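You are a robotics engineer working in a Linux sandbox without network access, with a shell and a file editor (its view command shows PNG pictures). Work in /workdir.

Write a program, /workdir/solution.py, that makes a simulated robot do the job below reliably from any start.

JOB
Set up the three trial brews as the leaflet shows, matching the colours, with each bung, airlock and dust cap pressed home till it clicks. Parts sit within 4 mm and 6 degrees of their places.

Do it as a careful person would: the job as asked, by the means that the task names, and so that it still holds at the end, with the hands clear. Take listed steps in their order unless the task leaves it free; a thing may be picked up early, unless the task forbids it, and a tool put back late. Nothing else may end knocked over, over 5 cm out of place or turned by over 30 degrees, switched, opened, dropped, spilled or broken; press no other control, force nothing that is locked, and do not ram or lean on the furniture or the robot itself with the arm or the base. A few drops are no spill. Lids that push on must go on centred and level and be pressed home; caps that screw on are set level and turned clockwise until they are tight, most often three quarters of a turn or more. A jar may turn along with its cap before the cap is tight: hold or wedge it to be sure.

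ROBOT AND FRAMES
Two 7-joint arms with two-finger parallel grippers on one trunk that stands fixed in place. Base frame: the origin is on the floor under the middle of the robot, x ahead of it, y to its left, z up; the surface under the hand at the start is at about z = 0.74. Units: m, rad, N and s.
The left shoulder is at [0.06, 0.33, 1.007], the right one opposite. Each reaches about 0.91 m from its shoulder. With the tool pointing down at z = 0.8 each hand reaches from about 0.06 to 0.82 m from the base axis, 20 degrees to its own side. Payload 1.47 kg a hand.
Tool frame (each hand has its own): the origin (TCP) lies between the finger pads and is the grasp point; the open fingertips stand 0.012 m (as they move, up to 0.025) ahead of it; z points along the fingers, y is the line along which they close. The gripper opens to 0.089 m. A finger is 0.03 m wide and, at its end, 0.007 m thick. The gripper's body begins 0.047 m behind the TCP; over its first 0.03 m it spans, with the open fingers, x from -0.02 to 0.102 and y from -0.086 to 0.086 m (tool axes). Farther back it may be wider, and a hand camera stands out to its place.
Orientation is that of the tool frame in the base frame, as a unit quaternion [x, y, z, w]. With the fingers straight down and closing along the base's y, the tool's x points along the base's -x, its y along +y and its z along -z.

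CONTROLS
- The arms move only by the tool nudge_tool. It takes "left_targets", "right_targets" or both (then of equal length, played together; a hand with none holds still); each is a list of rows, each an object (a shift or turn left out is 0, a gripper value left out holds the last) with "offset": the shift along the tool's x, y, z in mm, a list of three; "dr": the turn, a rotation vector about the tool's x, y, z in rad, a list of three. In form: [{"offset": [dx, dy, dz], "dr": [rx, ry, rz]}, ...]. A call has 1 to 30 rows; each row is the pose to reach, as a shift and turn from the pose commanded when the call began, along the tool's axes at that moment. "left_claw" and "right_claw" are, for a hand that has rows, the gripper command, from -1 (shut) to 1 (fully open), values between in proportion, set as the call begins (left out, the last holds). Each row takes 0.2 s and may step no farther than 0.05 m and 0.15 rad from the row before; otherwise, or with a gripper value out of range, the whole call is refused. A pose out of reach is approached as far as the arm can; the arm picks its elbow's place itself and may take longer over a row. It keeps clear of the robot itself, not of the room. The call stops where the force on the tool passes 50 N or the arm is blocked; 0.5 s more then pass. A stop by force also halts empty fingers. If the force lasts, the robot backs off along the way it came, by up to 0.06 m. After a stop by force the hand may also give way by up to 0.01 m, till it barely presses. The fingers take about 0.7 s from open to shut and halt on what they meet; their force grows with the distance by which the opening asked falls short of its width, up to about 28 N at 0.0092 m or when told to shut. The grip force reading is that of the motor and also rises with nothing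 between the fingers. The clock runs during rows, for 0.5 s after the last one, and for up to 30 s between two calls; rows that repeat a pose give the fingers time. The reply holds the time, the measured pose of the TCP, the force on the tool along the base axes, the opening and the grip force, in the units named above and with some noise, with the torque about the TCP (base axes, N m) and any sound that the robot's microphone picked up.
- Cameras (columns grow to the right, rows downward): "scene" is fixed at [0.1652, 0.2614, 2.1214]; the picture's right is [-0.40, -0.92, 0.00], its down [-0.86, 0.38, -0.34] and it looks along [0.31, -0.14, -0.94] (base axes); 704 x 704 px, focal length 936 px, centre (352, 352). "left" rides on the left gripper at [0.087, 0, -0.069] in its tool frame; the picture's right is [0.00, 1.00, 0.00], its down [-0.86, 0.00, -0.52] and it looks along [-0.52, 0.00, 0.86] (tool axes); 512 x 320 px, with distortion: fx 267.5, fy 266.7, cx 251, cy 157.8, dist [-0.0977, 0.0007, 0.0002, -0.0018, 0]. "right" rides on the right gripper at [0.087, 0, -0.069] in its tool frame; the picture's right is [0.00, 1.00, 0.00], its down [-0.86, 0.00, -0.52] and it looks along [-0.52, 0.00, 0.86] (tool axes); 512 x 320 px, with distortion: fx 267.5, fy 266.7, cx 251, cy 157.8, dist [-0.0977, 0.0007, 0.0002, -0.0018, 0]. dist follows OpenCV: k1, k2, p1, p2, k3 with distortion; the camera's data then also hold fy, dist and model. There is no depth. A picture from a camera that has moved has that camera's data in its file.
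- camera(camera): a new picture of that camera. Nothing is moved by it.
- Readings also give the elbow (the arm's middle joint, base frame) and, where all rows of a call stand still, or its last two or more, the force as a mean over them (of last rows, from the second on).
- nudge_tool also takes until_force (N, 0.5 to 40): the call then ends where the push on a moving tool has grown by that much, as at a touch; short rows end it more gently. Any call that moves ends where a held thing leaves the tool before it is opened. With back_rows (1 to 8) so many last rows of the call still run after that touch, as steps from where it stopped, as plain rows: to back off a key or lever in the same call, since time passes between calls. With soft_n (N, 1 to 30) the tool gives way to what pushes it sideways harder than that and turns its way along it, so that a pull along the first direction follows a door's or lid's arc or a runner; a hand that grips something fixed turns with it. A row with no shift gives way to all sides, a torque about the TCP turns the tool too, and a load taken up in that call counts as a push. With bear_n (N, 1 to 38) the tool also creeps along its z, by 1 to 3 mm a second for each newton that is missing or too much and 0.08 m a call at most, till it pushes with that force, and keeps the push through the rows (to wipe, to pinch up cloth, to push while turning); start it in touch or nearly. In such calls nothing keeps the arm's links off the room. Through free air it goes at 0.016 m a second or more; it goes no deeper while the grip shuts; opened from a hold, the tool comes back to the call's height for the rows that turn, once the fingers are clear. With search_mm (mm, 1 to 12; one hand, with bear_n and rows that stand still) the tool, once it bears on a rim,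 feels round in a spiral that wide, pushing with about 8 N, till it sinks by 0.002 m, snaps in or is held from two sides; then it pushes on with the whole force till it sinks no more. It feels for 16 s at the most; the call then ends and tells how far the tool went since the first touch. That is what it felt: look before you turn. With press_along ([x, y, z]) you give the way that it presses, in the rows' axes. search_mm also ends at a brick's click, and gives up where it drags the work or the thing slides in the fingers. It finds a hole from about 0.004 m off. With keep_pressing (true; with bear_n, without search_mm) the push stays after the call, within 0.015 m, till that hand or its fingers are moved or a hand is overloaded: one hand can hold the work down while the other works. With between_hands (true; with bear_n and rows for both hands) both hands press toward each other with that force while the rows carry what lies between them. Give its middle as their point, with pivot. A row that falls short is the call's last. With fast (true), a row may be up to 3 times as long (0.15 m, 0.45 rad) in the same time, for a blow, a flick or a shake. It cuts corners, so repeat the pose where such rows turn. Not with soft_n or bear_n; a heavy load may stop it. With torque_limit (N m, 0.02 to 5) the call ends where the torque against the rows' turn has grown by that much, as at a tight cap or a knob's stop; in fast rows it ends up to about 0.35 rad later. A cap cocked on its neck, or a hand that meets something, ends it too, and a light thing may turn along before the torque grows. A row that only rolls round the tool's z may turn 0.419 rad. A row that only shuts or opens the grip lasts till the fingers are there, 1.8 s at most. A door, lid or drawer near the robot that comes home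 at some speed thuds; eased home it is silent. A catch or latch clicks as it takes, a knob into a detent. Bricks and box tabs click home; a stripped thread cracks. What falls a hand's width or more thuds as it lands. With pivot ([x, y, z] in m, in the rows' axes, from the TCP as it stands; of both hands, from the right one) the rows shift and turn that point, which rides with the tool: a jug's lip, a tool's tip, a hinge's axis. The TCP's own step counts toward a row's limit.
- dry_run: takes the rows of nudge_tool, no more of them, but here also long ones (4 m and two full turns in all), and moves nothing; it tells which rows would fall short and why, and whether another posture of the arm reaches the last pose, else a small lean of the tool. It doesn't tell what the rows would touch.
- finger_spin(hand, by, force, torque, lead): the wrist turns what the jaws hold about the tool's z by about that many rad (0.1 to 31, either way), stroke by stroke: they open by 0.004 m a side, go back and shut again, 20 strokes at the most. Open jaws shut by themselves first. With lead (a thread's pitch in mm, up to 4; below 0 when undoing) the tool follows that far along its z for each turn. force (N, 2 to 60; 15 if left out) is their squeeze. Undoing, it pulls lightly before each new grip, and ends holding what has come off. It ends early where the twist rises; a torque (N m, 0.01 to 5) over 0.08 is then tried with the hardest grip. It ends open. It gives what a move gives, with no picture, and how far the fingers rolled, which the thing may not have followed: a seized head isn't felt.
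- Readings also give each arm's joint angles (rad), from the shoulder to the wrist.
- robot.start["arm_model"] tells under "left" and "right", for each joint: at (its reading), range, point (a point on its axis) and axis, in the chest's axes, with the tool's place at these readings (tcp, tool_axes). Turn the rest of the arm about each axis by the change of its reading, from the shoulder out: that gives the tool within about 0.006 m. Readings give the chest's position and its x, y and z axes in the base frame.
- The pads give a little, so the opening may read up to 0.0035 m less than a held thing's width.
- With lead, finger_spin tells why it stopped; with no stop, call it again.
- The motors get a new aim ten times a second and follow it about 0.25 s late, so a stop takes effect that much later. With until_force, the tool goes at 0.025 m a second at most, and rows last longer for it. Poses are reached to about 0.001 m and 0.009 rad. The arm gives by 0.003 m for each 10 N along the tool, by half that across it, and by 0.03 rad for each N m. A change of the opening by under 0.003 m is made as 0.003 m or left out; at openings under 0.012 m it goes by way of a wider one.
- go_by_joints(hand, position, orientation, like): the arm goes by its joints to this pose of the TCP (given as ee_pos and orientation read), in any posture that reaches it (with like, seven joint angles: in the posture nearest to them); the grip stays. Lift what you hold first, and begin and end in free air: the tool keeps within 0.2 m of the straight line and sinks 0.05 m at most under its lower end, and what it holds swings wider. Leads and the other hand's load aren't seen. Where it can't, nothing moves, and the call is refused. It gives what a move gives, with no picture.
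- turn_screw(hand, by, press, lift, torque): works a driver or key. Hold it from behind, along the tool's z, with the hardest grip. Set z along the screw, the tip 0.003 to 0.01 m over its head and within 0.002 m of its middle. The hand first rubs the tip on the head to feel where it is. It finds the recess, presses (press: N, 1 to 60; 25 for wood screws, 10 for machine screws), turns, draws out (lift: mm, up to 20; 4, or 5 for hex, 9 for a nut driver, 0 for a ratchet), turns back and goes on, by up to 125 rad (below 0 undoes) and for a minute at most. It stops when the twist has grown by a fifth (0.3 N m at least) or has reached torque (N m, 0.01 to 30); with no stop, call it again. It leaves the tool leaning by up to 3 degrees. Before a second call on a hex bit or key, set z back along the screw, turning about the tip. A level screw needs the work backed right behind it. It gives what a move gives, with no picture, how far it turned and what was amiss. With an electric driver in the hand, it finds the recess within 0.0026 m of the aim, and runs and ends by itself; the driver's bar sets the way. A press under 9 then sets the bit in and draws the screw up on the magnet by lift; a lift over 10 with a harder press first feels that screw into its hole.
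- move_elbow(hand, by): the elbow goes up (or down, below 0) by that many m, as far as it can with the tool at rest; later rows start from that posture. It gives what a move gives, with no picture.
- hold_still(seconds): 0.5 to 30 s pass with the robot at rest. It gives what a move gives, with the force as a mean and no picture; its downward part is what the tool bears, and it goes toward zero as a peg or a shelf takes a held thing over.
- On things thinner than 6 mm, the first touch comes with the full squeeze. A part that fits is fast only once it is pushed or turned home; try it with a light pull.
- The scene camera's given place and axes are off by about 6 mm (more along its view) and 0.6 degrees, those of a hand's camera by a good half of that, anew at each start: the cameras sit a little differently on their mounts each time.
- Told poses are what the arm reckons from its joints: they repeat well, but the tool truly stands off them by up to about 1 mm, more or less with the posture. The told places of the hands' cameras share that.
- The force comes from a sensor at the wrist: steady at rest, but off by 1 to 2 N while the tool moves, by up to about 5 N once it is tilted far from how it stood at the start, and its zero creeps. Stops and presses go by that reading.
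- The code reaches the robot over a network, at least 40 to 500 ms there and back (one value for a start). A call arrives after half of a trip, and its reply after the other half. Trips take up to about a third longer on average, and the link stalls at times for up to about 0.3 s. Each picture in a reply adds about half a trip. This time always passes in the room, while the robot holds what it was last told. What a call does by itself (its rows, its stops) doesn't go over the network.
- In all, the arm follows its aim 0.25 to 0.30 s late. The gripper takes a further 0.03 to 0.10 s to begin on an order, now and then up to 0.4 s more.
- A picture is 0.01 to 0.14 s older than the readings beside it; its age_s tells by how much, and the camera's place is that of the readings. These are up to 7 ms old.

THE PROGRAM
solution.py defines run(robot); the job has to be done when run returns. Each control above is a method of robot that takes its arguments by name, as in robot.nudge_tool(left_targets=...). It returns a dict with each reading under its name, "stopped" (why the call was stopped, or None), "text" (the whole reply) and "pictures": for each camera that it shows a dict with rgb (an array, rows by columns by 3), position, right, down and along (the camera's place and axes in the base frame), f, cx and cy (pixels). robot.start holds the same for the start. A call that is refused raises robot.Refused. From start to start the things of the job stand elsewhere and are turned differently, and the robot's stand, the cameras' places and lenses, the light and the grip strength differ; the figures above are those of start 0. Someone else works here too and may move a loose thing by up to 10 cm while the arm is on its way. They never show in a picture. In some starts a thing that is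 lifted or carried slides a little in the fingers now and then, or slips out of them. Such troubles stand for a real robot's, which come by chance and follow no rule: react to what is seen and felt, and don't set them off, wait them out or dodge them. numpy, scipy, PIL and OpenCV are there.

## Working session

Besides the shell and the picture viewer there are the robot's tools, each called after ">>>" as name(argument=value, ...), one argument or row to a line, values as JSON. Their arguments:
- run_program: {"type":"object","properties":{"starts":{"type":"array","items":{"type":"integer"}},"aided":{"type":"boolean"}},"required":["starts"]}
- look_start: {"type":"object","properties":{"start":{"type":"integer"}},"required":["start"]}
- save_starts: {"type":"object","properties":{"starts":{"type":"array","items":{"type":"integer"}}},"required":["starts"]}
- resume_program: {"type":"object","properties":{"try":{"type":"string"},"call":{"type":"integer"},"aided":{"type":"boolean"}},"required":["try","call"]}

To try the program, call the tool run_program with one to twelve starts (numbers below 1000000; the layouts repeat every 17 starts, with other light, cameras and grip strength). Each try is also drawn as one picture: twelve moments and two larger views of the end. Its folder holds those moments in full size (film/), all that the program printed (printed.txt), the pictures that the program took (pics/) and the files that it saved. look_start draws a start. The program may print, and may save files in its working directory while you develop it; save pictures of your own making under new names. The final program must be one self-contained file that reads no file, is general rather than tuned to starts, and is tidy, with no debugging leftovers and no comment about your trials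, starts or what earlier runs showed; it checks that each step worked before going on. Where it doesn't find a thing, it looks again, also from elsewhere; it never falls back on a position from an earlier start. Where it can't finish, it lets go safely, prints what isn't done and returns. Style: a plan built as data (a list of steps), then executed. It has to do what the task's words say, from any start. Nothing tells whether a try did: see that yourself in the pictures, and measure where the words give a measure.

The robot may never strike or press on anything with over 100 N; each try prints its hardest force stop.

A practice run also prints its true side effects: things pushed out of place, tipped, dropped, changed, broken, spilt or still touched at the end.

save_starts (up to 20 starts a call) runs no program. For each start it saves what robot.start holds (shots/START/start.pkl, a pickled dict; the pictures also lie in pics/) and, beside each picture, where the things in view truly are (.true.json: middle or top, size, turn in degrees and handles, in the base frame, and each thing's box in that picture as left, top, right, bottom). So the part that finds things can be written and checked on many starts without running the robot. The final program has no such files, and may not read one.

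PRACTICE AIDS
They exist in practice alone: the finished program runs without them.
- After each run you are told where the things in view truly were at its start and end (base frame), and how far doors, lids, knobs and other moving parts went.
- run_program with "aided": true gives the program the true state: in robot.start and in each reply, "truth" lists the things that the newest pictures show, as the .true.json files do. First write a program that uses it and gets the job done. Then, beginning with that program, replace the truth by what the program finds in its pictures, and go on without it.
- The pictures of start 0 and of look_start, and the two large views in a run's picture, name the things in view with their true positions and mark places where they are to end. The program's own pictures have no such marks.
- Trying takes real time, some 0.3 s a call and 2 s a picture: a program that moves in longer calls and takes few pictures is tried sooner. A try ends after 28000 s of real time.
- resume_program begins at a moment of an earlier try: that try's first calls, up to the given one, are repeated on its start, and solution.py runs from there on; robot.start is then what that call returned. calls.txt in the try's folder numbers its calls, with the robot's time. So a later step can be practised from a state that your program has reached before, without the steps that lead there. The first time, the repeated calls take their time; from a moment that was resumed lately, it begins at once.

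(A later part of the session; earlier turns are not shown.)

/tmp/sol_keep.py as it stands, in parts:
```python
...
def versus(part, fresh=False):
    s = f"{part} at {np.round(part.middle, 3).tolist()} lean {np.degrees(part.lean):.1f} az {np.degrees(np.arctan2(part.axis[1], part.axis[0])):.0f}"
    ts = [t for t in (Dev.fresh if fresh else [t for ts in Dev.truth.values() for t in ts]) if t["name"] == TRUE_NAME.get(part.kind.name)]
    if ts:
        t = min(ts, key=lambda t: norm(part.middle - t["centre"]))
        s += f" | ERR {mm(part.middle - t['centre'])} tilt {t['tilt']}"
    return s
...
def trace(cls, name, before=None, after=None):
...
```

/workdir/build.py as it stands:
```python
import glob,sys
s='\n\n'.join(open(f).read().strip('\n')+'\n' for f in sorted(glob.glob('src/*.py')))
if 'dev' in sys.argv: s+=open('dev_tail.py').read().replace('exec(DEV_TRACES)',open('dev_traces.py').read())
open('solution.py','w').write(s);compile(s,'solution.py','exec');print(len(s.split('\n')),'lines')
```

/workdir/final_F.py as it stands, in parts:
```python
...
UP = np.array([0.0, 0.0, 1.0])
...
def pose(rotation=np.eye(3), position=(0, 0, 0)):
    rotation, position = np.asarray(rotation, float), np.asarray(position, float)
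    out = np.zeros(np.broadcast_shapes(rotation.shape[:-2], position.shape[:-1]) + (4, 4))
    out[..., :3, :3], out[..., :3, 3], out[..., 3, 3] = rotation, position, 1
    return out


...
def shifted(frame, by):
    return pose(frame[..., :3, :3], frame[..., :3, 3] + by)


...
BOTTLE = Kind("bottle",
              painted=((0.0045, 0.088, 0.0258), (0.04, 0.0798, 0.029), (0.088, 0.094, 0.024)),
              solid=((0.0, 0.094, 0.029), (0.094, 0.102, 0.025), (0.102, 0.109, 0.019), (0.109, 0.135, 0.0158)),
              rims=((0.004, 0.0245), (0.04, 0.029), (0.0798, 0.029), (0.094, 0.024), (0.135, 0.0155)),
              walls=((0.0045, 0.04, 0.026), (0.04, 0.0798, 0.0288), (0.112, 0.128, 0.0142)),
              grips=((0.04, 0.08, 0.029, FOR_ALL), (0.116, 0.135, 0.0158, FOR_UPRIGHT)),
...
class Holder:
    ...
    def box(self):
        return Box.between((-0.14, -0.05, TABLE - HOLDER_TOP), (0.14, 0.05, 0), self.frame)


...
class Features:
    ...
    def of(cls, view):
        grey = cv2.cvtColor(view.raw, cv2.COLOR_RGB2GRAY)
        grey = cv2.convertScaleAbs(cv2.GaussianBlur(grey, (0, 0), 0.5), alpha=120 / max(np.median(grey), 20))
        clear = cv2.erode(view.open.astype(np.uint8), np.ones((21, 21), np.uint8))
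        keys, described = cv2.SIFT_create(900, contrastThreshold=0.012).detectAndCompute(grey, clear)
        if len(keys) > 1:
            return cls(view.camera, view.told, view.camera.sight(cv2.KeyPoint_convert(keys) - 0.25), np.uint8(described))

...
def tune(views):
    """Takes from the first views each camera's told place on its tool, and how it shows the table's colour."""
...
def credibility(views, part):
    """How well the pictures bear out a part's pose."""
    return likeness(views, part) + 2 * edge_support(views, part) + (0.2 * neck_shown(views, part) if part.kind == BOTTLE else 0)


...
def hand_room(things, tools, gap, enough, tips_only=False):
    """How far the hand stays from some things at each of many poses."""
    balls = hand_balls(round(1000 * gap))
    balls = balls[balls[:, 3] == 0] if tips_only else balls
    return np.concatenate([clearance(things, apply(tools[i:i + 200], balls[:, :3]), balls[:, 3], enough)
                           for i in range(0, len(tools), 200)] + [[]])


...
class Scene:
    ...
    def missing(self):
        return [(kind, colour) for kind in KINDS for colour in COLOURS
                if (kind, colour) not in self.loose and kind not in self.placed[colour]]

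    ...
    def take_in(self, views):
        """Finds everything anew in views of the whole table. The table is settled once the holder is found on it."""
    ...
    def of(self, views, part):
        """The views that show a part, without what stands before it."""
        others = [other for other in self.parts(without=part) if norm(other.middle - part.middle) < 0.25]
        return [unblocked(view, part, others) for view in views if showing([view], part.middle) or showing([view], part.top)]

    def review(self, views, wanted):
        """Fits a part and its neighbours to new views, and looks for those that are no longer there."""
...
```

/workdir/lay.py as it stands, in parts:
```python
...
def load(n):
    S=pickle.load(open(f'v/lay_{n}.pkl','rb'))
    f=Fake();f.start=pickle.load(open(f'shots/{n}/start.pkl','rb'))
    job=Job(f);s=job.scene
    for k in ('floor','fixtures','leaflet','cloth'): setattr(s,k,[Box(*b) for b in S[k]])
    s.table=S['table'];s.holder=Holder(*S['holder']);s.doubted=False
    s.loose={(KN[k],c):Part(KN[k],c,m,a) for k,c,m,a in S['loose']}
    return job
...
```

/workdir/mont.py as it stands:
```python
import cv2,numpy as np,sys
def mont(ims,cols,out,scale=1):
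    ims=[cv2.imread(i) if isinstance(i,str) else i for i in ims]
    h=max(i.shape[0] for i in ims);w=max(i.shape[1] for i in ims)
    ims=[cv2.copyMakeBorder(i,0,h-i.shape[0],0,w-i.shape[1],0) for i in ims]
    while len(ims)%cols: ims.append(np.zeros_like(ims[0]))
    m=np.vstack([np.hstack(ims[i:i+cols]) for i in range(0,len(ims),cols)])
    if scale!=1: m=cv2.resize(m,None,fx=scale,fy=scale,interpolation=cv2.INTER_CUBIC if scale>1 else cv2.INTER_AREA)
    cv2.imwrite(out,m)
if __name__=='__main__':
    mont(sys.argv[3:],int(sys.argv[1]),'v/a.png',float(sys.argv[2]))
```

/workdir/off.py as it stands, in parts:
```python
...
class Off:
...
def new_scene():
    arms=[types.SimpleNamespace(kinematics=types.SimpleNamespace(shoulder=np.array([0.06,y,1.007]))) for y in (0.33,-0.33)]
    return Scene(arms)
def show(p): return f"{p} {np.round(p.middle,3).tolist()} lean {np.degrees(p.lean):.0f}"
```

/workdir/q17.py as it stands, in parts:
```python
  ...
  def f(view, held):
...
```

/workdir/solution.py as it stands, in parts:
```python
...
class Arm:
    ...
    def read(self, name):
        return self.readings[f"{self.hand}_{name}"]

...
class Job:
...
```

```bash
cd /workdir && cat off.py; echo -----; cat reg.py; echo ----; cat q43.py; echo ----; cat src/g_parts.py | sed -n 1,145p
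```

```text
from ld import *
import json,os,types
ON_TOOL=pose(Rotation.from_matrix(np.array([[0,1,0],[-0.8572,0,-0.515],[-0.515,0,0.8572]]).T).as_matrix(),(0.087,0,-0.069))
num=lambda f:int(f.split('/')[-1].split('_')[0])
def pic(f):
    d=json.load(open(f[:-3]+'json'));d['rgb']=cv2.imread(f)[...,::-1].copy();return d
class Off:
    def __init__(s,run,solve=True):
        s.files=[f for f in sorted(glob.glob(f'runs/{run}/pics/*.png'),key=num) if 'scene' not in f]
        s.cams={}
        for f in s.files[:2]:
            p=pic(f);s.cams[s.hand(f)]=Camera(p,Camera.told(p)@np.linalg.inv(ON_TOOL))
        s.first=[s.view(f,paint=False) for f in s.files[:12]]
        if solve:
            s.cal=Calibration([s.cams[h] for h in HANDS])
            for v in s.first: s.cal.add(v)
            s.cal.solve()
    def hand(s,f): return f.split('_')[-1][:-4]
    def view(s,f,gap=0.089,paint=True):
        p=pic(f);v=View(s.cams[s.hand(f)],p,Camera.told(p)@np.linalg.inv(ON_TOOL),gap);v.name=f.split('/')[-1][:-4]
        if paint: v.paint()
        return v
    def views(s,a,b,gap=0.089): return [s.view(f,gap) for f in s.files if a<=num(f)<=b]
def new_scene():
    arms=[types.SimpleNamespace(kinematics=types.SimpleNamespace(shoulder=np.array([0.06,y,1.007]))) for y in (0.33,-0.33)]
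    return Scene(arms)
def show(p): return f"{p} {np.round(p.middle,3).tolist()} lean {np.degrees(p.lean):.0f}"
-----
from off import *
import sys
def truth_of(n):
    out=[]
    for f in glob.glob(f'shots/{n%17}/pics/*.true.json'):
        d=json.load(open(f)); out+=d if isinstance(d,list) else d.get('things',[])
    return out
NAME={"bottle":"trial bottle","bung":"bored bung","airlock":"airlock","dust cap":"dust cap"}
seen=set()
runs=[d.split('/')[-1] for r in sys.argv[2:] for d in sorted(glob.glob(f'runs/{r}_start*'))]
k,m=map(int,sys.argv[1].split('/'))
for run in runs[k::m]:
    n=int(run.split('start')[1]);t0=time.time()
    cache=f'v/cal_{run}.pkl'
    o=Off(run,solve=not os.path.exists(cache))
    if os.path.exists(cache):
        for h,e in pickle.load(open(cache,'rb')).items(): o.cams[h].error=e
    else: pickle.dump({h:c.error for h,c in o.cams.items()},open(cache,'wb'))
    old={}
    for h,c in o.cams.items():
        px=np.concatenate([v.raw[v.open>0][::7] for v in o.first if v.camera is c]).astype(float);r,g,b=px.T
        old[h]=np.median(px[(g>0.95*r)&(g>1.15*b)&(g>60)],0)
    tune(o.first);sc=new_scene()
    try: sc.take_in(o.first)
    except Exception as e: print(run,'FAIL',e);continue
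    tr=truth_of(n);bad=[];creds=[]
    for p in sc.loose.values():
        ts=[t for t in tr if t['name']==NAME[p.kind.name]]
        d=min(norm(p.middle-t['centre']) for t in ts);c=credibility(sc.of(o.first,p),p);creds.append(c)
        if d>0.006: bad.append(f"{show(p)} d{1000*d:.0f} c{c:.2f}")
    print(run,' '.join(f"{np.int32(c.table_colour).tolist()}{'' if np.abs(c.table_colour-old[h]).max()<4 else 'was'+str(np.int32(old[h]).tolist())}" for h,c in o.cams.items()).replace(' ',''),
      'cloth',[np.int32(200*b.half[:2]).tolist() for b in sc.cloth],'boards',len(sc.floor)-1,len(sc.fixtures)-3,'' if sc.leaflet else 'NOLEAFLET',f"min{min(creds):.2f}",[(k.name,c) for k,c in sc.missing()] or '',*bad,flush=True)
----
from off import *
o=Off('057_start219');tune(o.first)
sc=new_scene();sc.search=lambda v:None;sc.take_in(o.first)
sc.placed={c:[BOTTLE,BUNG,AIRLOCK] for c in COLOURS}
ims=[]
for a,b in ((831,843),(856,867)):
    views=o.views(a,b);kind,colour=AIRLOCK,'red'
    below=sc.follow(views,kind,colour)
    part = Part.standing(kind, colour, below.top - 0.7 * kind.sinks * below.axis, below.axis)
    near = sc.of(views, part)
    rocking = np.c_[np.eye(3)[:2] * 0.35 * kind.height, np.eye(3)[:2]]
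    cocked = fit_outline(near, part, np.vstack([0.05 * SLIDING, 0.15 * UNTURNED[2:], 0.3 * rocking]))
    fits = [fit_edges(near, start, np.diag([0.0015, 0.0015, rise, 0.08, 0.08, 0.08])[:5]) for start, rise in ((part, 0.004), (cocked, 0.001))]
    for f in fits: print(show(f),likeness(near,f),edge_support(near,f),credibility(near,f))
    print('seat',show(sc.seat(kind,colour)))
    ims+=[v.raw[...,::-1].copy() for v in views]
fs=sorted(glob.glob('runs/057_start226/pics/*.png'),key=num)
ims+=[cv2.imread(f) for f in (fs[-7],fs[-4],fs[-1])]
mont(ims,3,'v/a.png',0.85)
----
# ----------------------------------------------------------------------------------------------
# Finding the parts
# ----------------------------------------------------------------------------------------------
FLOOR = (TABLE + BOARD_TOP) / 2
CREDIBLE, ABSENT = 0.7, 0.42                                        # credibilities at which a part is there, and is not


def sightings(views, shade, cells, taken, count):
    """Points above some cells of the floor plan at which the views agree on a colour."""
    big = shade.endswith("bottle")
    points = cells[:, :, None] + np.array((0.77, 0.785, 0.8, 0.815) if big else (0.752, 0.762, 0.775, 0.79, 0.805))[:, None] * UP
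    agreed = votes(views, shade, points, min(len(views), 3) - 0.5) ** 2
    agreed *= clearance(taken, points[..., None, :], enough=0.01) > 0.005
    agreed = ndimage.gaussian_filter(agreed, np.array((1, 1, 0)) * (0.015 if big else 0.005) / CELL)
    found = []
    for index in peaks(agreed, (5, 5, 5), 3 * count, 0.08):
        around = tuple(slice(max(i - 2, 0), i + 3) for i in index)
        point = np.average(points[around].reshape(-1, 3), 0, agreed[around].ravel() ** 4)
        if len(found) < count and all(norm(point - other) > (0.05 if big else 0.018) for other in found):
            found.append(point)
    return found


@lru_cache
def resting(kind):
    """The ways a part can rest on a floor: its axes, its middles and points in its coloured bulk."""
    axes = [UP, -UP]
    for lean in np.radians((12, 25, 45, 60, 70, 80, 90, 112, 135)):
        axes += list(heading(circle(max(6, round(24 * np.sin(lean))))) * np.sin(lean) + UP * np.cos(lean))
    parts = [Part(kind, "", np.zeros(3), axis) for axis in axes if axis[2] > -0.01 or kind != CAP]
    parts = [replace(part, middle=-part.lowest * UP) for part in parts]
    cloud = np.random.default_rng(0).uniform((-1, -1, 0), 1, (2000, 3)) * (kind.radius, kind.radius, kind.height)
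    cloud = cloud[distance_to(kind.painted, cloud[:, 2], norm(cloud[:, :2])) < 0][:60]
    return (np.array([part.axis for part in parts]), np.array([part.middle for part in parts]),
            np.array([apply(part.frame, cloud) for part in parts]))


def guesses(views, kind, colour, point, fixtures, floor=FLOOR, count=4):
    """The likeliest poses of a part that rests on a floor and whose colour shows at a point."""
    shade, (axes, middles, bulk) = Part(kind, colour, point, UP).shade, resting(kind)
    base, step = np.r_[point[:2], floor], kind.radius / 6
    reach = round(0.7 * kind.size / step)
    shifts = grid(np.arange(-reach, reach + 1), np.arange(-reach, reach + 1), [0])
    cells = np.round(bulk / step).astype(int)
    low, high = cells.min((0, 1)) - shifts[-1], cells.max((0, 1)) + shifts[-1]
    agreed = votes(views, shade, base + step * grid(*map(np.arange, low, high + 1)), 2) ** 2
    size = high - low + 1
    strides = np.array([size[1] * size[2], size[2], 1])
    filled = np.array([agreed[(shifts @ strides)[:, None] + own].mean(1) for own in (cells - low) @ strides])
    weights = np.exp(40 * (filled - filled.max(1, keepdims=True)))
    middles = base + middles + step * weights @ shifts / weights.sum(1, keepdims=True)
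    scores = np.zeros(len(axes))
    for view in views:
        where = window(view, point, 1.5 * kind.size)
        stride = max(1, round((where[1].stop - where[1].start) / 36))
        where = tuple(slice(span.start, span.stop, stride) for span in where)
        seen = view.open[where] > 0
        rays = view.camera.sights[where][seen] @ view.frame[:3, :3].T
        inside = ramp(outline_distance(view.eye, rays, middles - axes * kind.height / 2, axes, kind.painted), 0.002, -0.002)
        scores += inside @ (view.maps[shade][where][seen] / 255 - 0.3) * (stride * norm(point - view.eye)) ** 2
    chosen, free = [], clearance(fixtures, bulk + (middles - resting(kind)[1])[:, None], enough=0.01) > -0.008
    for index in np.argsort(-scores):
        if len(chosen) < count and free[index] and all(axes[index] @ axes[other] < 0.8 for other in chosen):
            chosen.append(index)
    return [Part(kind, colour, middles[i], axes[i]) for i in chosen]


def neck_shown(views, bottle):
    """How clearly the glass of a bottle's neck shows where it should be."""
    points = apply(bottle.frame, grid((-0.007, 0.007), (-0.007, 0.007), (0.112, 0.12, 0.128)))
    return votes(views, "glass", points).mean()


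def credibility(views, part):
    """How well the pictures bear out a part's pose."""
    return likeness(views, part) + 2 * edge_support(views, part) + (0.2 * neck_shown(views, part) if part.kind == BOTTLE else 0)


def faced(views, cap):
    """A cap, turned over if its top shows the edges of a hollow or its foot shows none."""
    face, verdict = (heading(circle(16))[:, None] * np.arange(0.003, 0.013, 0.0015)[:, None]).reshape(-1, 3), 0
    for view in views:
        facing = unit(view.eye - cap.middle) @ cap.axis
        pixels = view.project(apply(cap.frame, face + (facing > 0) * CAP.height * UP))
        if abs(facing) > 0.4 and sample(view.open, pixels).min() > 0.9:
            grain, edges = np.percentile(sample(view.edges, pixels)[:, ::2].sum(1) / 10000, (25, 85))
            verdict += np.sign(facing) * (edges - grain - 0.22) / norm(view.eye - cap.middle) ** 2
    return replace(cap, axis=-cap.axis) if verdict > 0 else cap


def settled(views, part):
    """A part fitted to the pictures from a rough pose; straight, if that fits nearly as well."""
    if part.kind == BOTTLE:
        part = fit_edges(views, part, 0.4 * LOOSE)
    else:
        part = fit_edges(views, fit_outline(views, part), np.diag([0.002] * 3 + [0.05 + 0.25 * (part.kind == CAP)] * 3))
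    if min(part.lean, np.pi - part.lean) < np.radians(12):
        straight = fit_edges(views, replace(part, axis=UP * np.sign(part.axis[2])), 0.1 * UNTURNED)
        if credibility(views, straight) > credibility(views, part) - 0.05:
            sag = min((TABLE - straight.lowest, BOARD_TOP - straight.lowest), key=abs)
            return replace(straight, middle=straight.middle + sag * (abs(sag) < 0.004) * UP)
    return part


def overlap(one, other):
    middles, _ = one.balls()
    return other.distance(middles).min() < 0


def alike(one, other, within=0.008):
    return norm(one.middle - other.middle) < within and one.axis @ other.axis > 0.85


def candidates(views, kind, colour, points, fixtures):
    """Fits of a part at some points, each with its score. The last of the fixtures is the holder."""
    tried, found = [], []
    for point, floor in itertools.product(points, (FLOOR, HOLDER_TOP)):
        near = showing(views, point)
        if len(near) < 2 or floor > FLOOR and fixtures[-1].distance(np.r_[point[:2], floor]) > 0.001:
            continue
        rough = [(likeness(near, guess), guess) for guess in guesses(near, kind, colour, point, fixtures, floor)]
        for score, guess in rough:
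            if score > max(0.2, 0.6 * max(score for score, _ in rough)) and not any(alike(guess, other) for other in tried):
                part = settled(near, guess)
                tried += [guess, part]
                sunk = 0.003 - clearance(fixtures, part.balls()[0][None], enough=0.01)[0]
                found.append((credibility(near, part) - 30 * max(abs(part.lowest - floor) - 0.008, sunk, 0), part))
    return sorted(found, key=lambda fit: -fit[0])[:8]


def find_parts(views, kinds, colour, points, fixtures):
    """The parts of one colour that best explain some points."""
    options = [[fit for fit in candidates(views, kind, colour, points, fixtures) if fit[0] > CREDIBLE] + [(0.0, None)]
               for kind in kinds]

    def worth(choice):
        parts = [part for _, part in choice if part]
        apart = not any(overlap(one, other) for one, other in itertools.permutations(parts, 2))
        return sum((score - 0.5) ** 2 for score, part in choice if part) if apart else -1
    return [part for _, part in max(itertools.product(*options), key=worth) if part]
```

```bash
cd /workdir && cat ld.py && cat > q44.py <<'E'
from off import *
o=Off('066_start234');tune(o.first)
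sc=new_scene();sc.take_in(o.first)
for p in sc.loose.values(): print(show(p), round(credibility(sc.of(o.first,p),p),2))
print('missing',sc.missing())
views=o.views(113,127)
sc.review(views,sc.loose[BOTTLE,'yellow'])
for p in sc.loose.values():
    if p.kind==BOTTLE: print('after',show(p))
tool=pose(Rotation.from_quat([-0.481, 0.629, -0.372, -0.484]).as_matrix(),[0.6273, 0.0955, 0.8876])
print(tool)
for dz in (0,-0.02,-0.043,-0.075):
    t=shifted(tool,dz*UP)[None]
    print(dz,[round(float(hand_room([x],t,0.057,0.06)[0]),4) for x in [sc.loose[BOTTLE,'blue'],sc.loose[BOTTLE,'red'],sc.holder.box()]])
E
python3 q44.py; sed -n 335,362p final_F.py
```

```text
import glob,pickle,time
from mont import mont
exec(compile('\n\n'.join(open(f).read() for f in sorted(glob.glob('src/*.py'))),'src','exec'))
np.set_printoptions(suppress=True, linewidth=200, precision=3)
def cams_of(ds):
    out=[]
    for d in ds:
        c=Camera.__new__(Camera);c.__dict__.update(d);out.append(c)
    return out
def fat(s,cams):
    v=View.__new__(View);v.camera,v.raw,v.told,v.on_tool,v.gap=cams[s[0]],*s[1:];v.settle();v.paint();return v
def grey(m): return cv2.cvtColor(np.uint8(m),cv2.COLOR_GRAY2BGR)
red bottle [0.698, 0.479, 0.818] lean 0 1.33
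yellow bottle [0.553, 0.201, 0.788] lean 72 1.37
blue bottle [0.701, 0.349, 0.818] lean 0 1.28
red bung [0.574, -0.27, 0.764] lean 0 1.62
red airlock [0.742, -0.148, 0.786] lean 0 1.28
red dust cap [0.662, -0.172, 0.756] lean 0 1.8
yellow bung [0.601, -0.098, 0.764] lean 0 1.42
yellow airlock [0.669, -0.281, 0.766] lean 90 1.11
yellow dust cap [0.639, -0.325, 0.752] lean 24 1.61
blue bung [0.639, -0.233, 0.764] lean 0 1.47
blue airlock [0.598, -0.155, 0.765] lean 91 1.28
blue dust cap [0.679, -0.102, 0.756] lean 0 1.73
missing []
after red bottle [0.698, 0.479, 0.818] lean 0
after yellow bottle [0.553, 0.201, 0.788] lean 72
after blue bottle [0.701, 0.349, 0.818] lean 0
[[-0.068 -0.966 -0.251  0.627]
 [-0.245  0.26  -0.934  0.096]
 [ 0.967 -0.002 -0.254  0.888]
 [ 0.     0.     0.     1.   ]]
0 [0.0186, 0.06, 0.06]
-0.02 [-0.0013, 0.06, 0.0599]
-0.043 [-0.0238, 0.06, 0.0436]
-0.075 [-0.0512, 0.0512, 0.0116]
        return Part.standing(shape, colour, self.well(colour) - BOTTLE.sinks * UP)

    def box(self):
        return Box.between((-0.14, -0.05, TABLE - HOLDER_TOP), (0.14, 0.05, 0), self.frame)


def clearance(things, points, radii=0.0, enough=0.06):
    """For each row of balls: how far they all stay from the things, up to a distance that is enough."""
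    flat, radii = points.reshape(-1, 3), np.broadcast_to(radii, points.shape[:-1]).ravel()
    least, reach = np.full(len(flat), enough), radii + enough
    below, above = (flat - reach[:, None]).T.copy(), (flat + reach[:, None]).T.copy()
    for thing in things:
        low, high = thing.bounds()
        near = np.flatnonzero((below[2] < high[2]) & (below[1] < high[1]) & (above[1] > low[1])
                              & (below[0] < high[0]) & (above[0] > low[0]))
        if len(near):
            least[near] = np.minimum(least[near], thing.distance(flat[near]) - radii[near])
    return least.reshape(points.shape[:-1]).min(-1)


# ----------------------------------------------------------------------------------------------
# Arm kinematics
# ----------------------------------------------------------------------------------------------
class Kinematics:
    """Forward and inverse kinematics of one arm, for many postures at once."""

    MARGIN = 0.2                                                    # kept from the joint limits
    PULL = np.array([0.0, 0.0, 1.0, 0.0, 0.12, 0.0, 0.03])          # how much each joint prefers 0
```

```bash
cd /workdir && python3 build.py dev && cat >> solution.py <<'E'

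class Enough(BaseException): pass
trace(Job, "survey", None, lambda s, r: "\n" + "\n".join(versus(p) for p in s.scene.loose.values()))
trace(Job, "replan", None, lambda s, r, *a: "\n" + "\n".join(versus(p) for p in s.scene.loose.values() if p.kind == BOTTLE))
_recover = Job.recover
def stop_here(self): raise Enough()
Job.recover = stop_here
_insert = Job.insert
def insert_once(self, *a):
    _insert(self, *a); raise Enough()
Job.insert = insert_once
dev_run = run
def run(robot, record=True):
    try: dev_run(robot, record)
    except Enough: print("enough")
E
python3 -c "compile(open('/workdir/solution.py').read(),'s','exec')"
```

```text
2421 lines
```

>>> resume_program(
  try="066_start234",
  call=0,
  aided=true,
)

```text
refused: call: 1 to 841 in that try
```

```bash
cd /workdir && cp solution.py probe_234.py && cp final_F.py solution.py && cmp solution.py final_F.py && echo restored && ls runs | tail -2 && cat runs/068_start234/log.txt | cut -c1-220
```

```text
restored
066_start239
067_start234cat: runs/068_start234/log.txt: No such file or directory
```

```bash
cd /workdir && cp probe_234.py solution.py && sed -i 's/    except Enough: print("enough")/    except Enough: raise RuntimeError("diagnostic probe, stopped on purpose after the first bottle")/' solution.py && tail -5 solution.py && cp solution.py probe_234.py
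```

```text
Job.insert = insert_once
dev_run = run
def run(robot, record=True):
    try: dev_run(robot, record)
    except Enough: raise RuntimeError("diagnostic probe, stopped on purpose after the first bottle")
```

>>> run_program(
  starts=[234],
  aided=true,
)

```text
start 234: the program crashed; ended at 205 s after 136 calls; force stops 0; side effects: none; picture: runs/068_start234/film.png
truly, at the start (base frame, m): bottle holder middle [0.625, 0.091, 0.76], turned -12.0 degrees; trial bottle middle [0.698, 0.479, 0.817], turned -67.0 degrees; trial bottle middle [0.552, 0.201, 0.788], turned 170.0 degrees; trial bottle middle [0.7, 0.349, 0.817], turned 32.0 degrees; bored bung middle [0.573, -0.271, 0.764], turned -98.0 degrees; airlock middle [0.741, -0.149, 0.788], turned -98.0 degrees; dust cap middle [0.661, -0.173, 0.756], turned -121.0 degrees; bored bung middle [0.6, -0.099, 0.764], turned -155.0 degrees; airlock middle [0.668, -0.281, 0.765], turned -59.0 degrees; dust cap middle [0.638, -0.326, 0.753], turned -21.0 degrees; bored bung middle [0.638, -0.234, 0.764], turned -9.0 degrees; airlock middle [0.598, -0.155, 0.765], turned -41.0 degrees; dust cap middle [0.678, -0.102, 0.756], turned 30.0 degrees; airlock board middle [0.657, -0.21, 0.756], turned -98.0 degrees; gingham napkin middle [0.626, -0.518, 0.761], its own corners [[0.591, -0.467, 0.74], [0.537, -0.539, 0.74], [0.736, -0.616, 0.74], [0.697, -0.449, 0.74]], 32% lying open; trial brew leaflet middle [0.895, -0.139, 0.873], turned -90.0 degrees
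truly, at the end (base frame, m): bottle holder middle [0.625, 0.091, 0.76], turned -12.0 degrees; trial bottle middle [0.698, 0.479, 0.817], turned -67.0 degrees; trial bottle middle [0.624, 0.092, 0.821], turned -147.0 degrees; trial bottle middle [0.7, 0.349, 0.817], turned 32.0 degrees; bored bung middle [0.573, -0.271, 0.764], turned -98.0 degrees; airlock middle [0.741, -0.149, 0.788], turned -98.0 degrees; dust cap middle [0.661, -0.173, 0.756], turned -121.0 degrees; bored bung middle [0.6, -0.099, 0.764], turned -155.0 degrees; airlock middle [0.668, -0.281, 0.765], turned -59.0 degrees; dust cap middle [0.638, -0.326, 0.753], turned -21.0 degrees; bored bung middle [0.638, -0.234, 0.764], turned -9.0 degrees; airlock middle [0.598, -0.155, 0.765], turned -41.0 degrees; dust cap middle [0.678, -0.102, 0.756], turned 30.0 degrees; bottle board middle [0.645, 0.394, 0.745], turned -93.0 degrees; airlock board middle [0.657, -0.21, 0.756], turned -98.0 degrees; trial brew leaflet middle [0.895, -0.139, 0.873], turned -90.0 degrees
Traceback (most recent call last):
  File "solution.py", line 2434, in run
    try: dev_run(robot, record)
         ~~~~~~~^^^^^^^^^^^^^^^
  File "solution.py", line 2415, in run
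    real_run(Proxy(robot, record))
    ~~~~~~~~^^^^^^^^^^^^^^^^^^^^^^
  File "solution.py", line 2300, in run
    step.action(job, *step.part)
    ~~~~~~~~~~~^^^^^^^^^^^^^^^^^
  File "solution.py", line 2374, in outer
    r = inner(self, *a, **k)
  File "solution.py", line 2214, in fit
    self.place(kind, colour)
    ~~~~~~~~~~^^^^^^^^^^^^^^
  File "solution.py", line 2374, in outer
    r = inner(self, *a, **k)
  File "solution.py", line 2054, in place
    return self.insert(carry.pick.arm, kind, colour)
           ~~~~~~~~~~~^^^^^^^^^^^^^^^^^^^^^^^^^^^^^^
  File "solution.py", line 2430, in insert_once
    _insert(self, *a); raise Enough()
                       ^^^^^^^^^^^^^^
<run_path>.Enough

During handling of the above exception, another exception occurred:

Traceback (most recent call last):
  File "solution.py", line 2435, in run
    except Enough: raise RuntimeError("diagnostic probe, stopped on purpose after the first bottle")
                   ^^^^^^^^^^^^^^^^^^^^^^^^^^^^^^^^^^^^^^^^^^^^^^^^^^^^^^^^^^^^^^^^^^^^^^^^^^^^^^^^^
RuntimeError: diagnostic probe, stopped on purpose after the first bottle
```

```bash
cd /workdir && cp final_F.py solution.py && cmp solution.py final_F.py && echo restored && ls runs | tail -2 && cat runs/06[89]_start234/log.txt | cut -c1-220
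```

```text
restored
067_start234
068_start234
   0     0 survey 
  92   115  = solve 12 views [[2.9, -0.2, 4.8, 3.9, 1.2, -0.3], [2.4, 0.0, -5.9, 1.7, 0.4, 7.4]]
  92   115 = survey missing [] cam [[2.9, -0.2, 4.8, 3.9, 1.2, -0.3], [2.4, 0.0, -5.9, 1.7, 0.4, 7.4]]
  92   115 place yellow bottle
  92   115  = solve 12 views [[2.9, -0.2, 4.8, 3.9, 1.2, -0.3], [2.4, 0.0, -5.9, 1.7, 0.4, 7.4]]
 105   162  = prepare yellow bottle at [0.553, 0.201, 0.787] lean 71.3 az -96 | ERR [0.8, 0.1, -0.6] tilt 71 cred 1.44  0.2 l fam(0.04, 60, 1) c0.9(h0.3) lean18 az36 op74
 118   179  = look_past yellow bottle at [0.552, 0.2, 0.862] lean 70.8 az -97 | ERR [-0.2, -0.6, -1.0] tilt 71 in hand [-1.9, 0.6, 6.8] [ 0.865 -0.    -0.501] gap 0.0573
 118   179  = take gap 0.0573 in hand [-1.9, 0.6, 6.8] [ 0.865 -0.    -0.501]
 118   179  = replan l fam() c0.2(h0.0) lean60 az-30 op74
 118   179  = replan 
red bottle at [0.699, 0.479, 0.818] lean 0.0 az 0 | ERR [0.5, 0.3, 0.5] tilt 0
blue bottle at [0.701, 0.349, 0.818] lean 0.0 az 0 | ERR [0.5, -0.0, 0.5] tilt 0
 125   188  = look_past yellow bottle at [0.635, 0.189, 0.862] lean 0.2 az 151 | ERR [0.3, -1.1, -0.3] tilt 0 in hand [-1.9, 0.6, 6.8] [ 0.865 -0.    -0.503] gap 0.0573
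 128   191  = look_past yellow bottle at [0.602, 0.209, 0.861] lean 0.2 az 153 | ERR [0.8, -0.5, -0.1] tilt 0 in hand [-1.9, 0.6, 6.8] [ 0.864  0.    -0.503] gap 0.0573
 134   203  = probe 25.5 off [0.0, 0.6] F [-1.0, 0.5, -3.1]
 134   203  = set_in stays True F [-1.   0.5 -3.1]
```

```bash
cd /workdir && ls runs/068_start234/pics | grep png | tr '\n' ' '; python3 - <<'E'
import cv2,numpy as np,json,glob
num=lambda f:int(f.split('/')[-1].split('_')[0])
A=sorted([f for f in glob.glob('runs/066_start234/pics/*.png') if 'scene' not in f],key=num)
B=sorted([f for f in glob.glob('runs/068_start234/pics/*.png') if 'scene' not in f],key=num)
for a,b in zip(A,B):
    ja,jb=json.load(open(a[:-3]+'json')),json.load(open(b[:-3]+'json'))
    print(a[-13:],b[-13:],round(float(np.abs(cv2.imread(a).astype(int)-cv2.imread(b)).mean()),2),ja['position'],jb['position'],ja['along'],jb['along'])
E
cat mock.py | head -80; sed -n 196,300p final_F.py
```

```text
000_left.png 000_right.png 000_scene.png 027_right.png 037_right.png 045_right.png 052_right.png 062_right.png 078_left.png 087_left.png 095_left.png 102_left.png 112_left.png 116_left.png 120_left.png 127_left.png 134_left.png 142_left.png 150_left.png 153_left.png /000_left.png /000_left.png 0.0 [0.3389, 0.1833, 1.1414] [0.3389, 0.1833, 1.1414] [0.5177, -0.0, -0.8555] [0.5177, -0.0, -0.8555]
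000_right.png 000_right.png 0.0 [0.4743, -0.2905, 1.0788] [0.4743, -0.2905, 1.0788] [0.5204, 0.0014, -0.854] [0.5204, 0.0014, -0.854]
027_right.png 027_right.png 1.64 [0.4395, -0.1306, 1.1596] [0.439, -0.1313, 1.1596] [0.2812, -0.1622, -0.9459] [0.282, -0.1598, -0.946]
037_right.png 037_right.png 2.97 [0.4295, -0.3408, 1.1597] [0.4295, -0.3401, 1.1593] [0.2805, 0.1623, -0.946] [0.284, 0.159, -0.9455]
045_right.png 045_right.png 4.49 [0.6196, -0.2405, 1.159] [0.6191, -0.241, 1.1595] [0.152, -0.0027, -0.9884] [0.1562, 0.0023, -0.9877]
052_right.png 052_right.png 2.06 [0.6393, -0.3211, 1.1594] [0.6399, -0.3209, 1.1597] [-0.2192, -0.3781, -0.8995] [-0.2226, -0.383, -0.8966]
063_right.png 062_right.png 4.26 [0.6987, -0.4504, 1.1594] [0.6986, -0.4496, 1.1601] [-0.2216, 0.3849, -0.8959] [-0.2207, 0.3812, -0.8978]
/079_left.png /078_left.png 8.31 [0.44, 0.1297, 1.1604] [0.4402, 0.13, 1.1609] [0.284, 0.1635, -0.9448] [0.2817, 0.1633, -0.9455]
/087_left.png /087_left.png 2.13 [0.4309, 0.2804, 1.1601] [0.4309, 0.2804, 1.1605] [0.2785, -0.1643, -0.9463] [0.279, -0.1594, -0.947]
/096_left.png /095_left.png 5.24 [0.6202, 0.2399, 1.1608] [0.621, 0.2394, 1.1604] [0.1589, 0.002, -0.9873] [0.1511, 0.0046, -0.9885]
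/103_left.png /102_left.png 9.23 [0.6407, 0.3198, 1.1604] [0.6408, 0.3194, 1.1602] [-0.2204, 0.3792, -0.8987] [-0.2197, 0.3826, -0.8975]
/112_left.png /112_left.png 3.51 [0.7006, 0.451, 1.1604] [0.7011, 0.4505, 1.1597] [-0.2176, -0.3815, -0.8984] [-0.2236, -0.3796, -0.8977]
/116_left.png /116_left.png 3.23 [0.6896, 0.271, 0.9726] [0.6896, 0.2721, 0.9722] [-0.6745, -0.3852, -0.6298] [-0.6726, -0.392, -0.6277]
/120_left.png /120_left.png 1.34 [0.6278, 0.026, 0.956] [0.6288, 0.0257, 0.9549] [-0.6735, 0.3908, -0.6275] [-0.6753, 0.3893, -0.6264]
/127_left.png /127_left.png 1.47 [0.3918, 0.11, 0.9556] [0.3921, 0.1096, 0.9555] [0.3898, 0.6743, -0.6272] [0.3927, 0.674, -0.6257]
/134_left.png /134_left.png 25.91 [0.5444, 0.1297, 0.9227] [0.52, 0.0997, 0.9093] [0.0568, 0.4593, -0.8865] [0.2008, 0.6592, -0.7248]
/141_left.png /142_left.png 25.11 [0.546, 0.1303, 0.9395] [0.5353, 0.1003, 0.9187] [0.0489, 0.4595, -0.8869] [0.2029, 0.6567, -0.7264]
/146_left.png /150_left.png 42.07 [0.573, 0.2392, 0.9877] [0.6173, 0.2, 0.976] [-0.1782, -0.6734, -0.7175] [0.418, -0.2414, -0.8757]
/150_left.png /153_left.png 42.14 [0.5833, 0.278, 0.988] [0.5838, 0.2196, 0.9752] [-0.1782, -0.6735, -0.7174] [0.4179, -0.2412, -0.8759]
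# python3 mock.py seed0 seed1 : the planner on recombined layouts, with perfect sight and a kinematic robot
import os;os.environ['OMP_NUM_THREADS']=os.environ['OPENBLAS_NUM_THREADS']='1'
exec(open('lay.py').read())
import sys,io,traceback
cv2.setNumThreads(1)
LAY=[pickle.load(open(f'v/lay_{n}.pkl','rb')) for n in range(17)]
def corner(S): return np.array([FLOOR_PLAN[S['table']].min(0)[0],FLOOR_PLAN[S['table']].max(0)[1],0])
def box_points(b): return apply(b.frame,grid(*(np.linspace(-h,h,12) for h in b.half[:2]),[0]))
def make(seed):
    R=np.random.default_rng(seed)
    while True:
        t,a,b,c=R.integers(17,size=4);T,A,B,C=(LAY[i] for i in (t,a,b,c))
        if a in (1,3,11,13): b,B=a,A
        def mover(S,about,j):
            f=pose(position=about)@level(np.r_[R.normal(0,0.008*j,2),R.normal(0,0.03*j)])@pose(position=-about)
            return pose(position=corner(T)-corner(S))@f
        ba=max(A['floor'][1:],key=lambda b:b[0][1,3]);bc=min(C['floor'][1:],key=lambda b:b[0][1,3])
        fa=mover(A,ba[0][:3,3]*(1,1,0),1);fb=fa if a in (1,3,11,13) else mover(B,B['holder'][0][:3,3]*(1,1,0),2);fc=mover(C,bc[0][:3,3]*(1,1,0),1)
        M=lambda f,b:Box(f@b[0],b[1])
        holder=Holder(fb@B['holder'][0],B['holder'][1])
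        floor=[Box(*T['floor'][0]),M(fa,ba),M(fc,bc)];fix=[M(fc,b) for b in C['fixtures'][:-3]]+[Box(*b) for b in T['fixtures'][-3:]]
        leaflet=[M(fc,b) for b in C['leaflet']];cloth=[M(fc,b) for b in LAY[0 if not C['cloth'] else c]['cloth']] if C['cloth'] else []
        parts=[Part(KN[k],col,m,ax).moved(fa) for k,col,m,ax in A['loose'] if k=='bottle']
        perm={k.name:dict(zip(COLOURS,R.permutation(COLOURS))) for k in KINDS}
        parts+=[Part(KN[k],str(perm[k][col]),m,ax).moved(fc) for k,col,m,ax in C['loose'] if k!='bottle']
        hp=box_points(holder.box())*(1,1,0)+0.745*UP
        if clearance(floor[1:]+leaflet,hp[None])[0]<0.002: continue
        if any(clearance([holder.box()],*(lambda m,r:(m[None],r))(*p.balls()))[0]<0.0 for p in parts if not(p.kind==BOTTLE and 0.3<p.lean<1.4)): continue
        break
    f=Fake();f.start=pickle.load(open(f'shots/{t}/start.pkl','rb'));job=Job(f);s=job.scene
    s.floor,s.fixtures,s.leaflet,s.cloth,s.table,s.holder=floor,fix,leaflet,cloth,T['table'],holder
    s.loose={(p.kind,p.colour):p for p in parts};s.doubted=False
    for arm in job.arms: put(arm,arm.parked)
    W.R=R;W.log=[];W.job=job;W.name=f'{seed} t{t} a{a} b{b} c{c}';W.n=0
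    keys=list(s.loose)
    W.moved=keys[R.integers(12)] if R.random()<0.6 else None
    W.slips=keys[R.integers(12)] if R.random()<0.5 else None;W.slip_after=R.integers(1,6)
    if ROLL: W.slips=[k for k in keys if k[0]==(BOTTLE,BOTTLE,BOTTLE,AIRLOCK,BUNG)[seed%5]][R.integers(3)]
    W.lost=None;W.first=draw(s,W.name)
    return job
class W: pass
def log(*a): W.log.append(' '.join(map(str,a)))
def put(arm,q,tool=None):
    tool=arm.kinematics.forward(q)[0][0] if tool is None else tool
    arm.readings.update({f'{arm.hand}_joint angles':list(q),f'{arm.hand}_ee_pos':tool[:3,3],f'{arm.hand}_orientation':Rotation.from_matrix(tool[:3,:3]).as_quat()})
    arm.readings['clock']+=2
def free(part,s):
    m,r=part.balls()
    i=((part.middle[:2]-FLOOR_PLAN[0,0,:2])/CELL).astype(int)
    return ndimage.binary_erosion(s.table,iterations=8)[i[0],i[1]] and clearance(s.floor[1:]+s.furniture()+[p for p in s.parts() if (p.kind,p.colour)!=(part.kind,part.colour)],m[None],r-0.0015)[0]>0
ROLL=os.environ.get('ROLL')
def free_table(part,s):
    i=((part.middle[:2]-FLOOR_PLAN[0,0,:2])/CELL).astype(int)
    return s.table[i[0],i[1]]
def grounded(part,s):
    for z in (TABLE,BOARD_TOP):
        p=replace(part,middle=part.middle+(z-part.lowest+0.0005)*UP)
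        if free(p,s) and (z==TABLE or min(b.distance(p.middle*(1,1,0)+0.745*UP) for b in s.floor[1:])<0): return p
def drop(arm):
    part=arm.held.moved(arm.tool);s=W.job.scene
    for k in range(200):
        ax=heading(W.R.uniform(0,7)) if part.kind!=CAP and (part.kind!=BUNG or W.R.random()<.7) else UP*W.R.choice([-1,1])
        p=grounded(Part(part.kind,part.colour,part.middle+np.r_[W.R.normal(0,0.04+k*0.0005,2),0],ax),s)
        if p: break
    if ROLL and p.lean>1:
        for k in range(50):
            way=np.cross(p.axis,UP)*W.R.choice([-1,1]);r=p
            for step in range(400):
                n=replace(r,middle=r.middle+0.002*way);m,rad=n.balls()
                if clearance(s.furniture()+s.parts()+s.floor[1:],m[None],rad-0.0005)[0]<-0.0002 or not free_table(n,s): break
                r=n
            if free_table(n,s) and r.middle[0]<0.92: p=r;break
            p=grounded(replace(p,axis=heading(W.R.uniform(0,7))),s) or p
        else: log('no roll')
    arm.held=None;W.lost=p;W.slips=None;log('SLIP',p,p.middle)
    raise Trouble(f'the {part} slipped')
def line(arm,goal,step=0.02,**o):
    q=arm.posture;start=arm.tool
    for sh in (0.25,0.5,0.75,1):
        q2,ok=arm.kinematics.follow(blend(start,goal,sh)[None],[q]);q=q2[0]
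def stacked(lower, upper):
    """The shape of one part seated on another."""
    rise = lower.height - upper.sinks

    def joined(name):
        return getattr(lower, name) + tuple((*(end + rise for end in ends), radius)
                                            for *ends, radius in getattr(upper, name))
    return Kind("brew", joined("painted"), joined("solid"), joined("rims"), joined("walls"), liquid=True)


IN_WELL = replace(BOTTLE, name="brew", painted=((BOTTLE.sinks, *BOTTLE.painted[0][1:]),) + BOTTLE.painted[1:],
                  rims=BOTTLE.rims[1:], walls=BOTTLE.walls[1:])
BREW_WITH = dict(zip(KINDS, itertools.accumulate((IN_WELL,) + KINDS[1:], stacked)))
BELOW = dict(zip(KINDS, (Kind("holder", (), ((0.0, 0.04, 0.06),)), *BREW_WITH.values())))


def distance_to(cylinders, along, across):
    """How far points lie outside a stack of cylinders (below 0: inside)."""
    nearest = np.inf
    for low, high, radius in cylinders:
        beyond, beside = np.abs(along - (low + high) / 2) - (high - low) / 2, across - radius
        outside = np.hypot(np.maximum(beyond, 0), np.maximum(beside, 0))
        nearest = np.minimum(nearest, outside + np.minimum(np.maximum(beyond, beside), 0))
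    return nearest


@dataclass(eq=False)
class Part:
    kind: Kind
    colour: str
    middle: np.ndarray
    axis: np.ndarray        # from the foot to the top

    @classmethod
    def standing(cls, kind, colour, foot, axis=UP):
        return cls(kind, colour, foot + axis * kind.height / 2, axis)

    @property
    def foot(self):
        return self.middle - self.axis * self.kind.height / 2

    @property
    def top(self):
        return self.middle + self.axis * self.kind.height / 2

    @property
    def frame(self):
        return pose(frame_along(self.axis), self.foot)

    @property
    def lean(self):
        return angle_between(self.axis, UP)

    @property
    def lowest(self):
        return min(self.foot[2] + end * self.axis[2] - radius * np.sin(self.lean)
                   for *ends, radius in self.kind.solid for end in ends)

    @property
    def highest(self):
        return max(self.foot[2] + end * self.axis[2] + radius * np.sin(self.lean)
                   for *ends, radius in self.kind.solid for end in ends)

    @property
    def shade(self):
        """The name of the colour map in which it shows."""
        return f"{self.colour} {self.kind.name}" if self.kind.liquid else self.colour

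    def moved(self, frame):
        return Part(self.kind, self.colour, apply(frame, self.middle), frame[:3, :3] @ self.axis)

    def balls(self):
        """Balls along its axis that roughly fill it."""
        steps = [(height, radius) for low, high, radius in self.kind.solid
                 for height in np.linspace(low, high, 2 + int((high - low) / radius))]
        heights, radii = np.array(steps).T
        return self.foot + heights[:, None] * self.axis, radii

    def hull(self):
        """Points round its sides."""
        middles, radii = self.balls()
        return (middles + radii[:, None] * (heading(circle(3)) @ self.frame[:3, :3].T)[np.arange(len(radii)) % 3])

    def bounds(self):
        ends = np.array([self.foot, self.top])
        return ends.min(0) - self.kind.radius, ends.max(0) + self.kind.radius

    def distance(self, points):
        along = (points - self.foot) @ self.axis
        return distance_to(self.kind.solid, along, norm(points - self.foot - along[..., None] * self.axis))

    def __str__(self):
        return f"{self.colour} {self.kind.name}"


@dataclass(eq=False)
class Box:
    frame: np.ndarray       # at its middle
    half: np.ndarray

    @classmethod
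    def between(cls, low, high, frame=np.eye(4)):
        low, high = np.array(low, float), np.array(high, float)
        return cls(frame @ pose(position=(low + high) / 2), (high - low) / 2)
```

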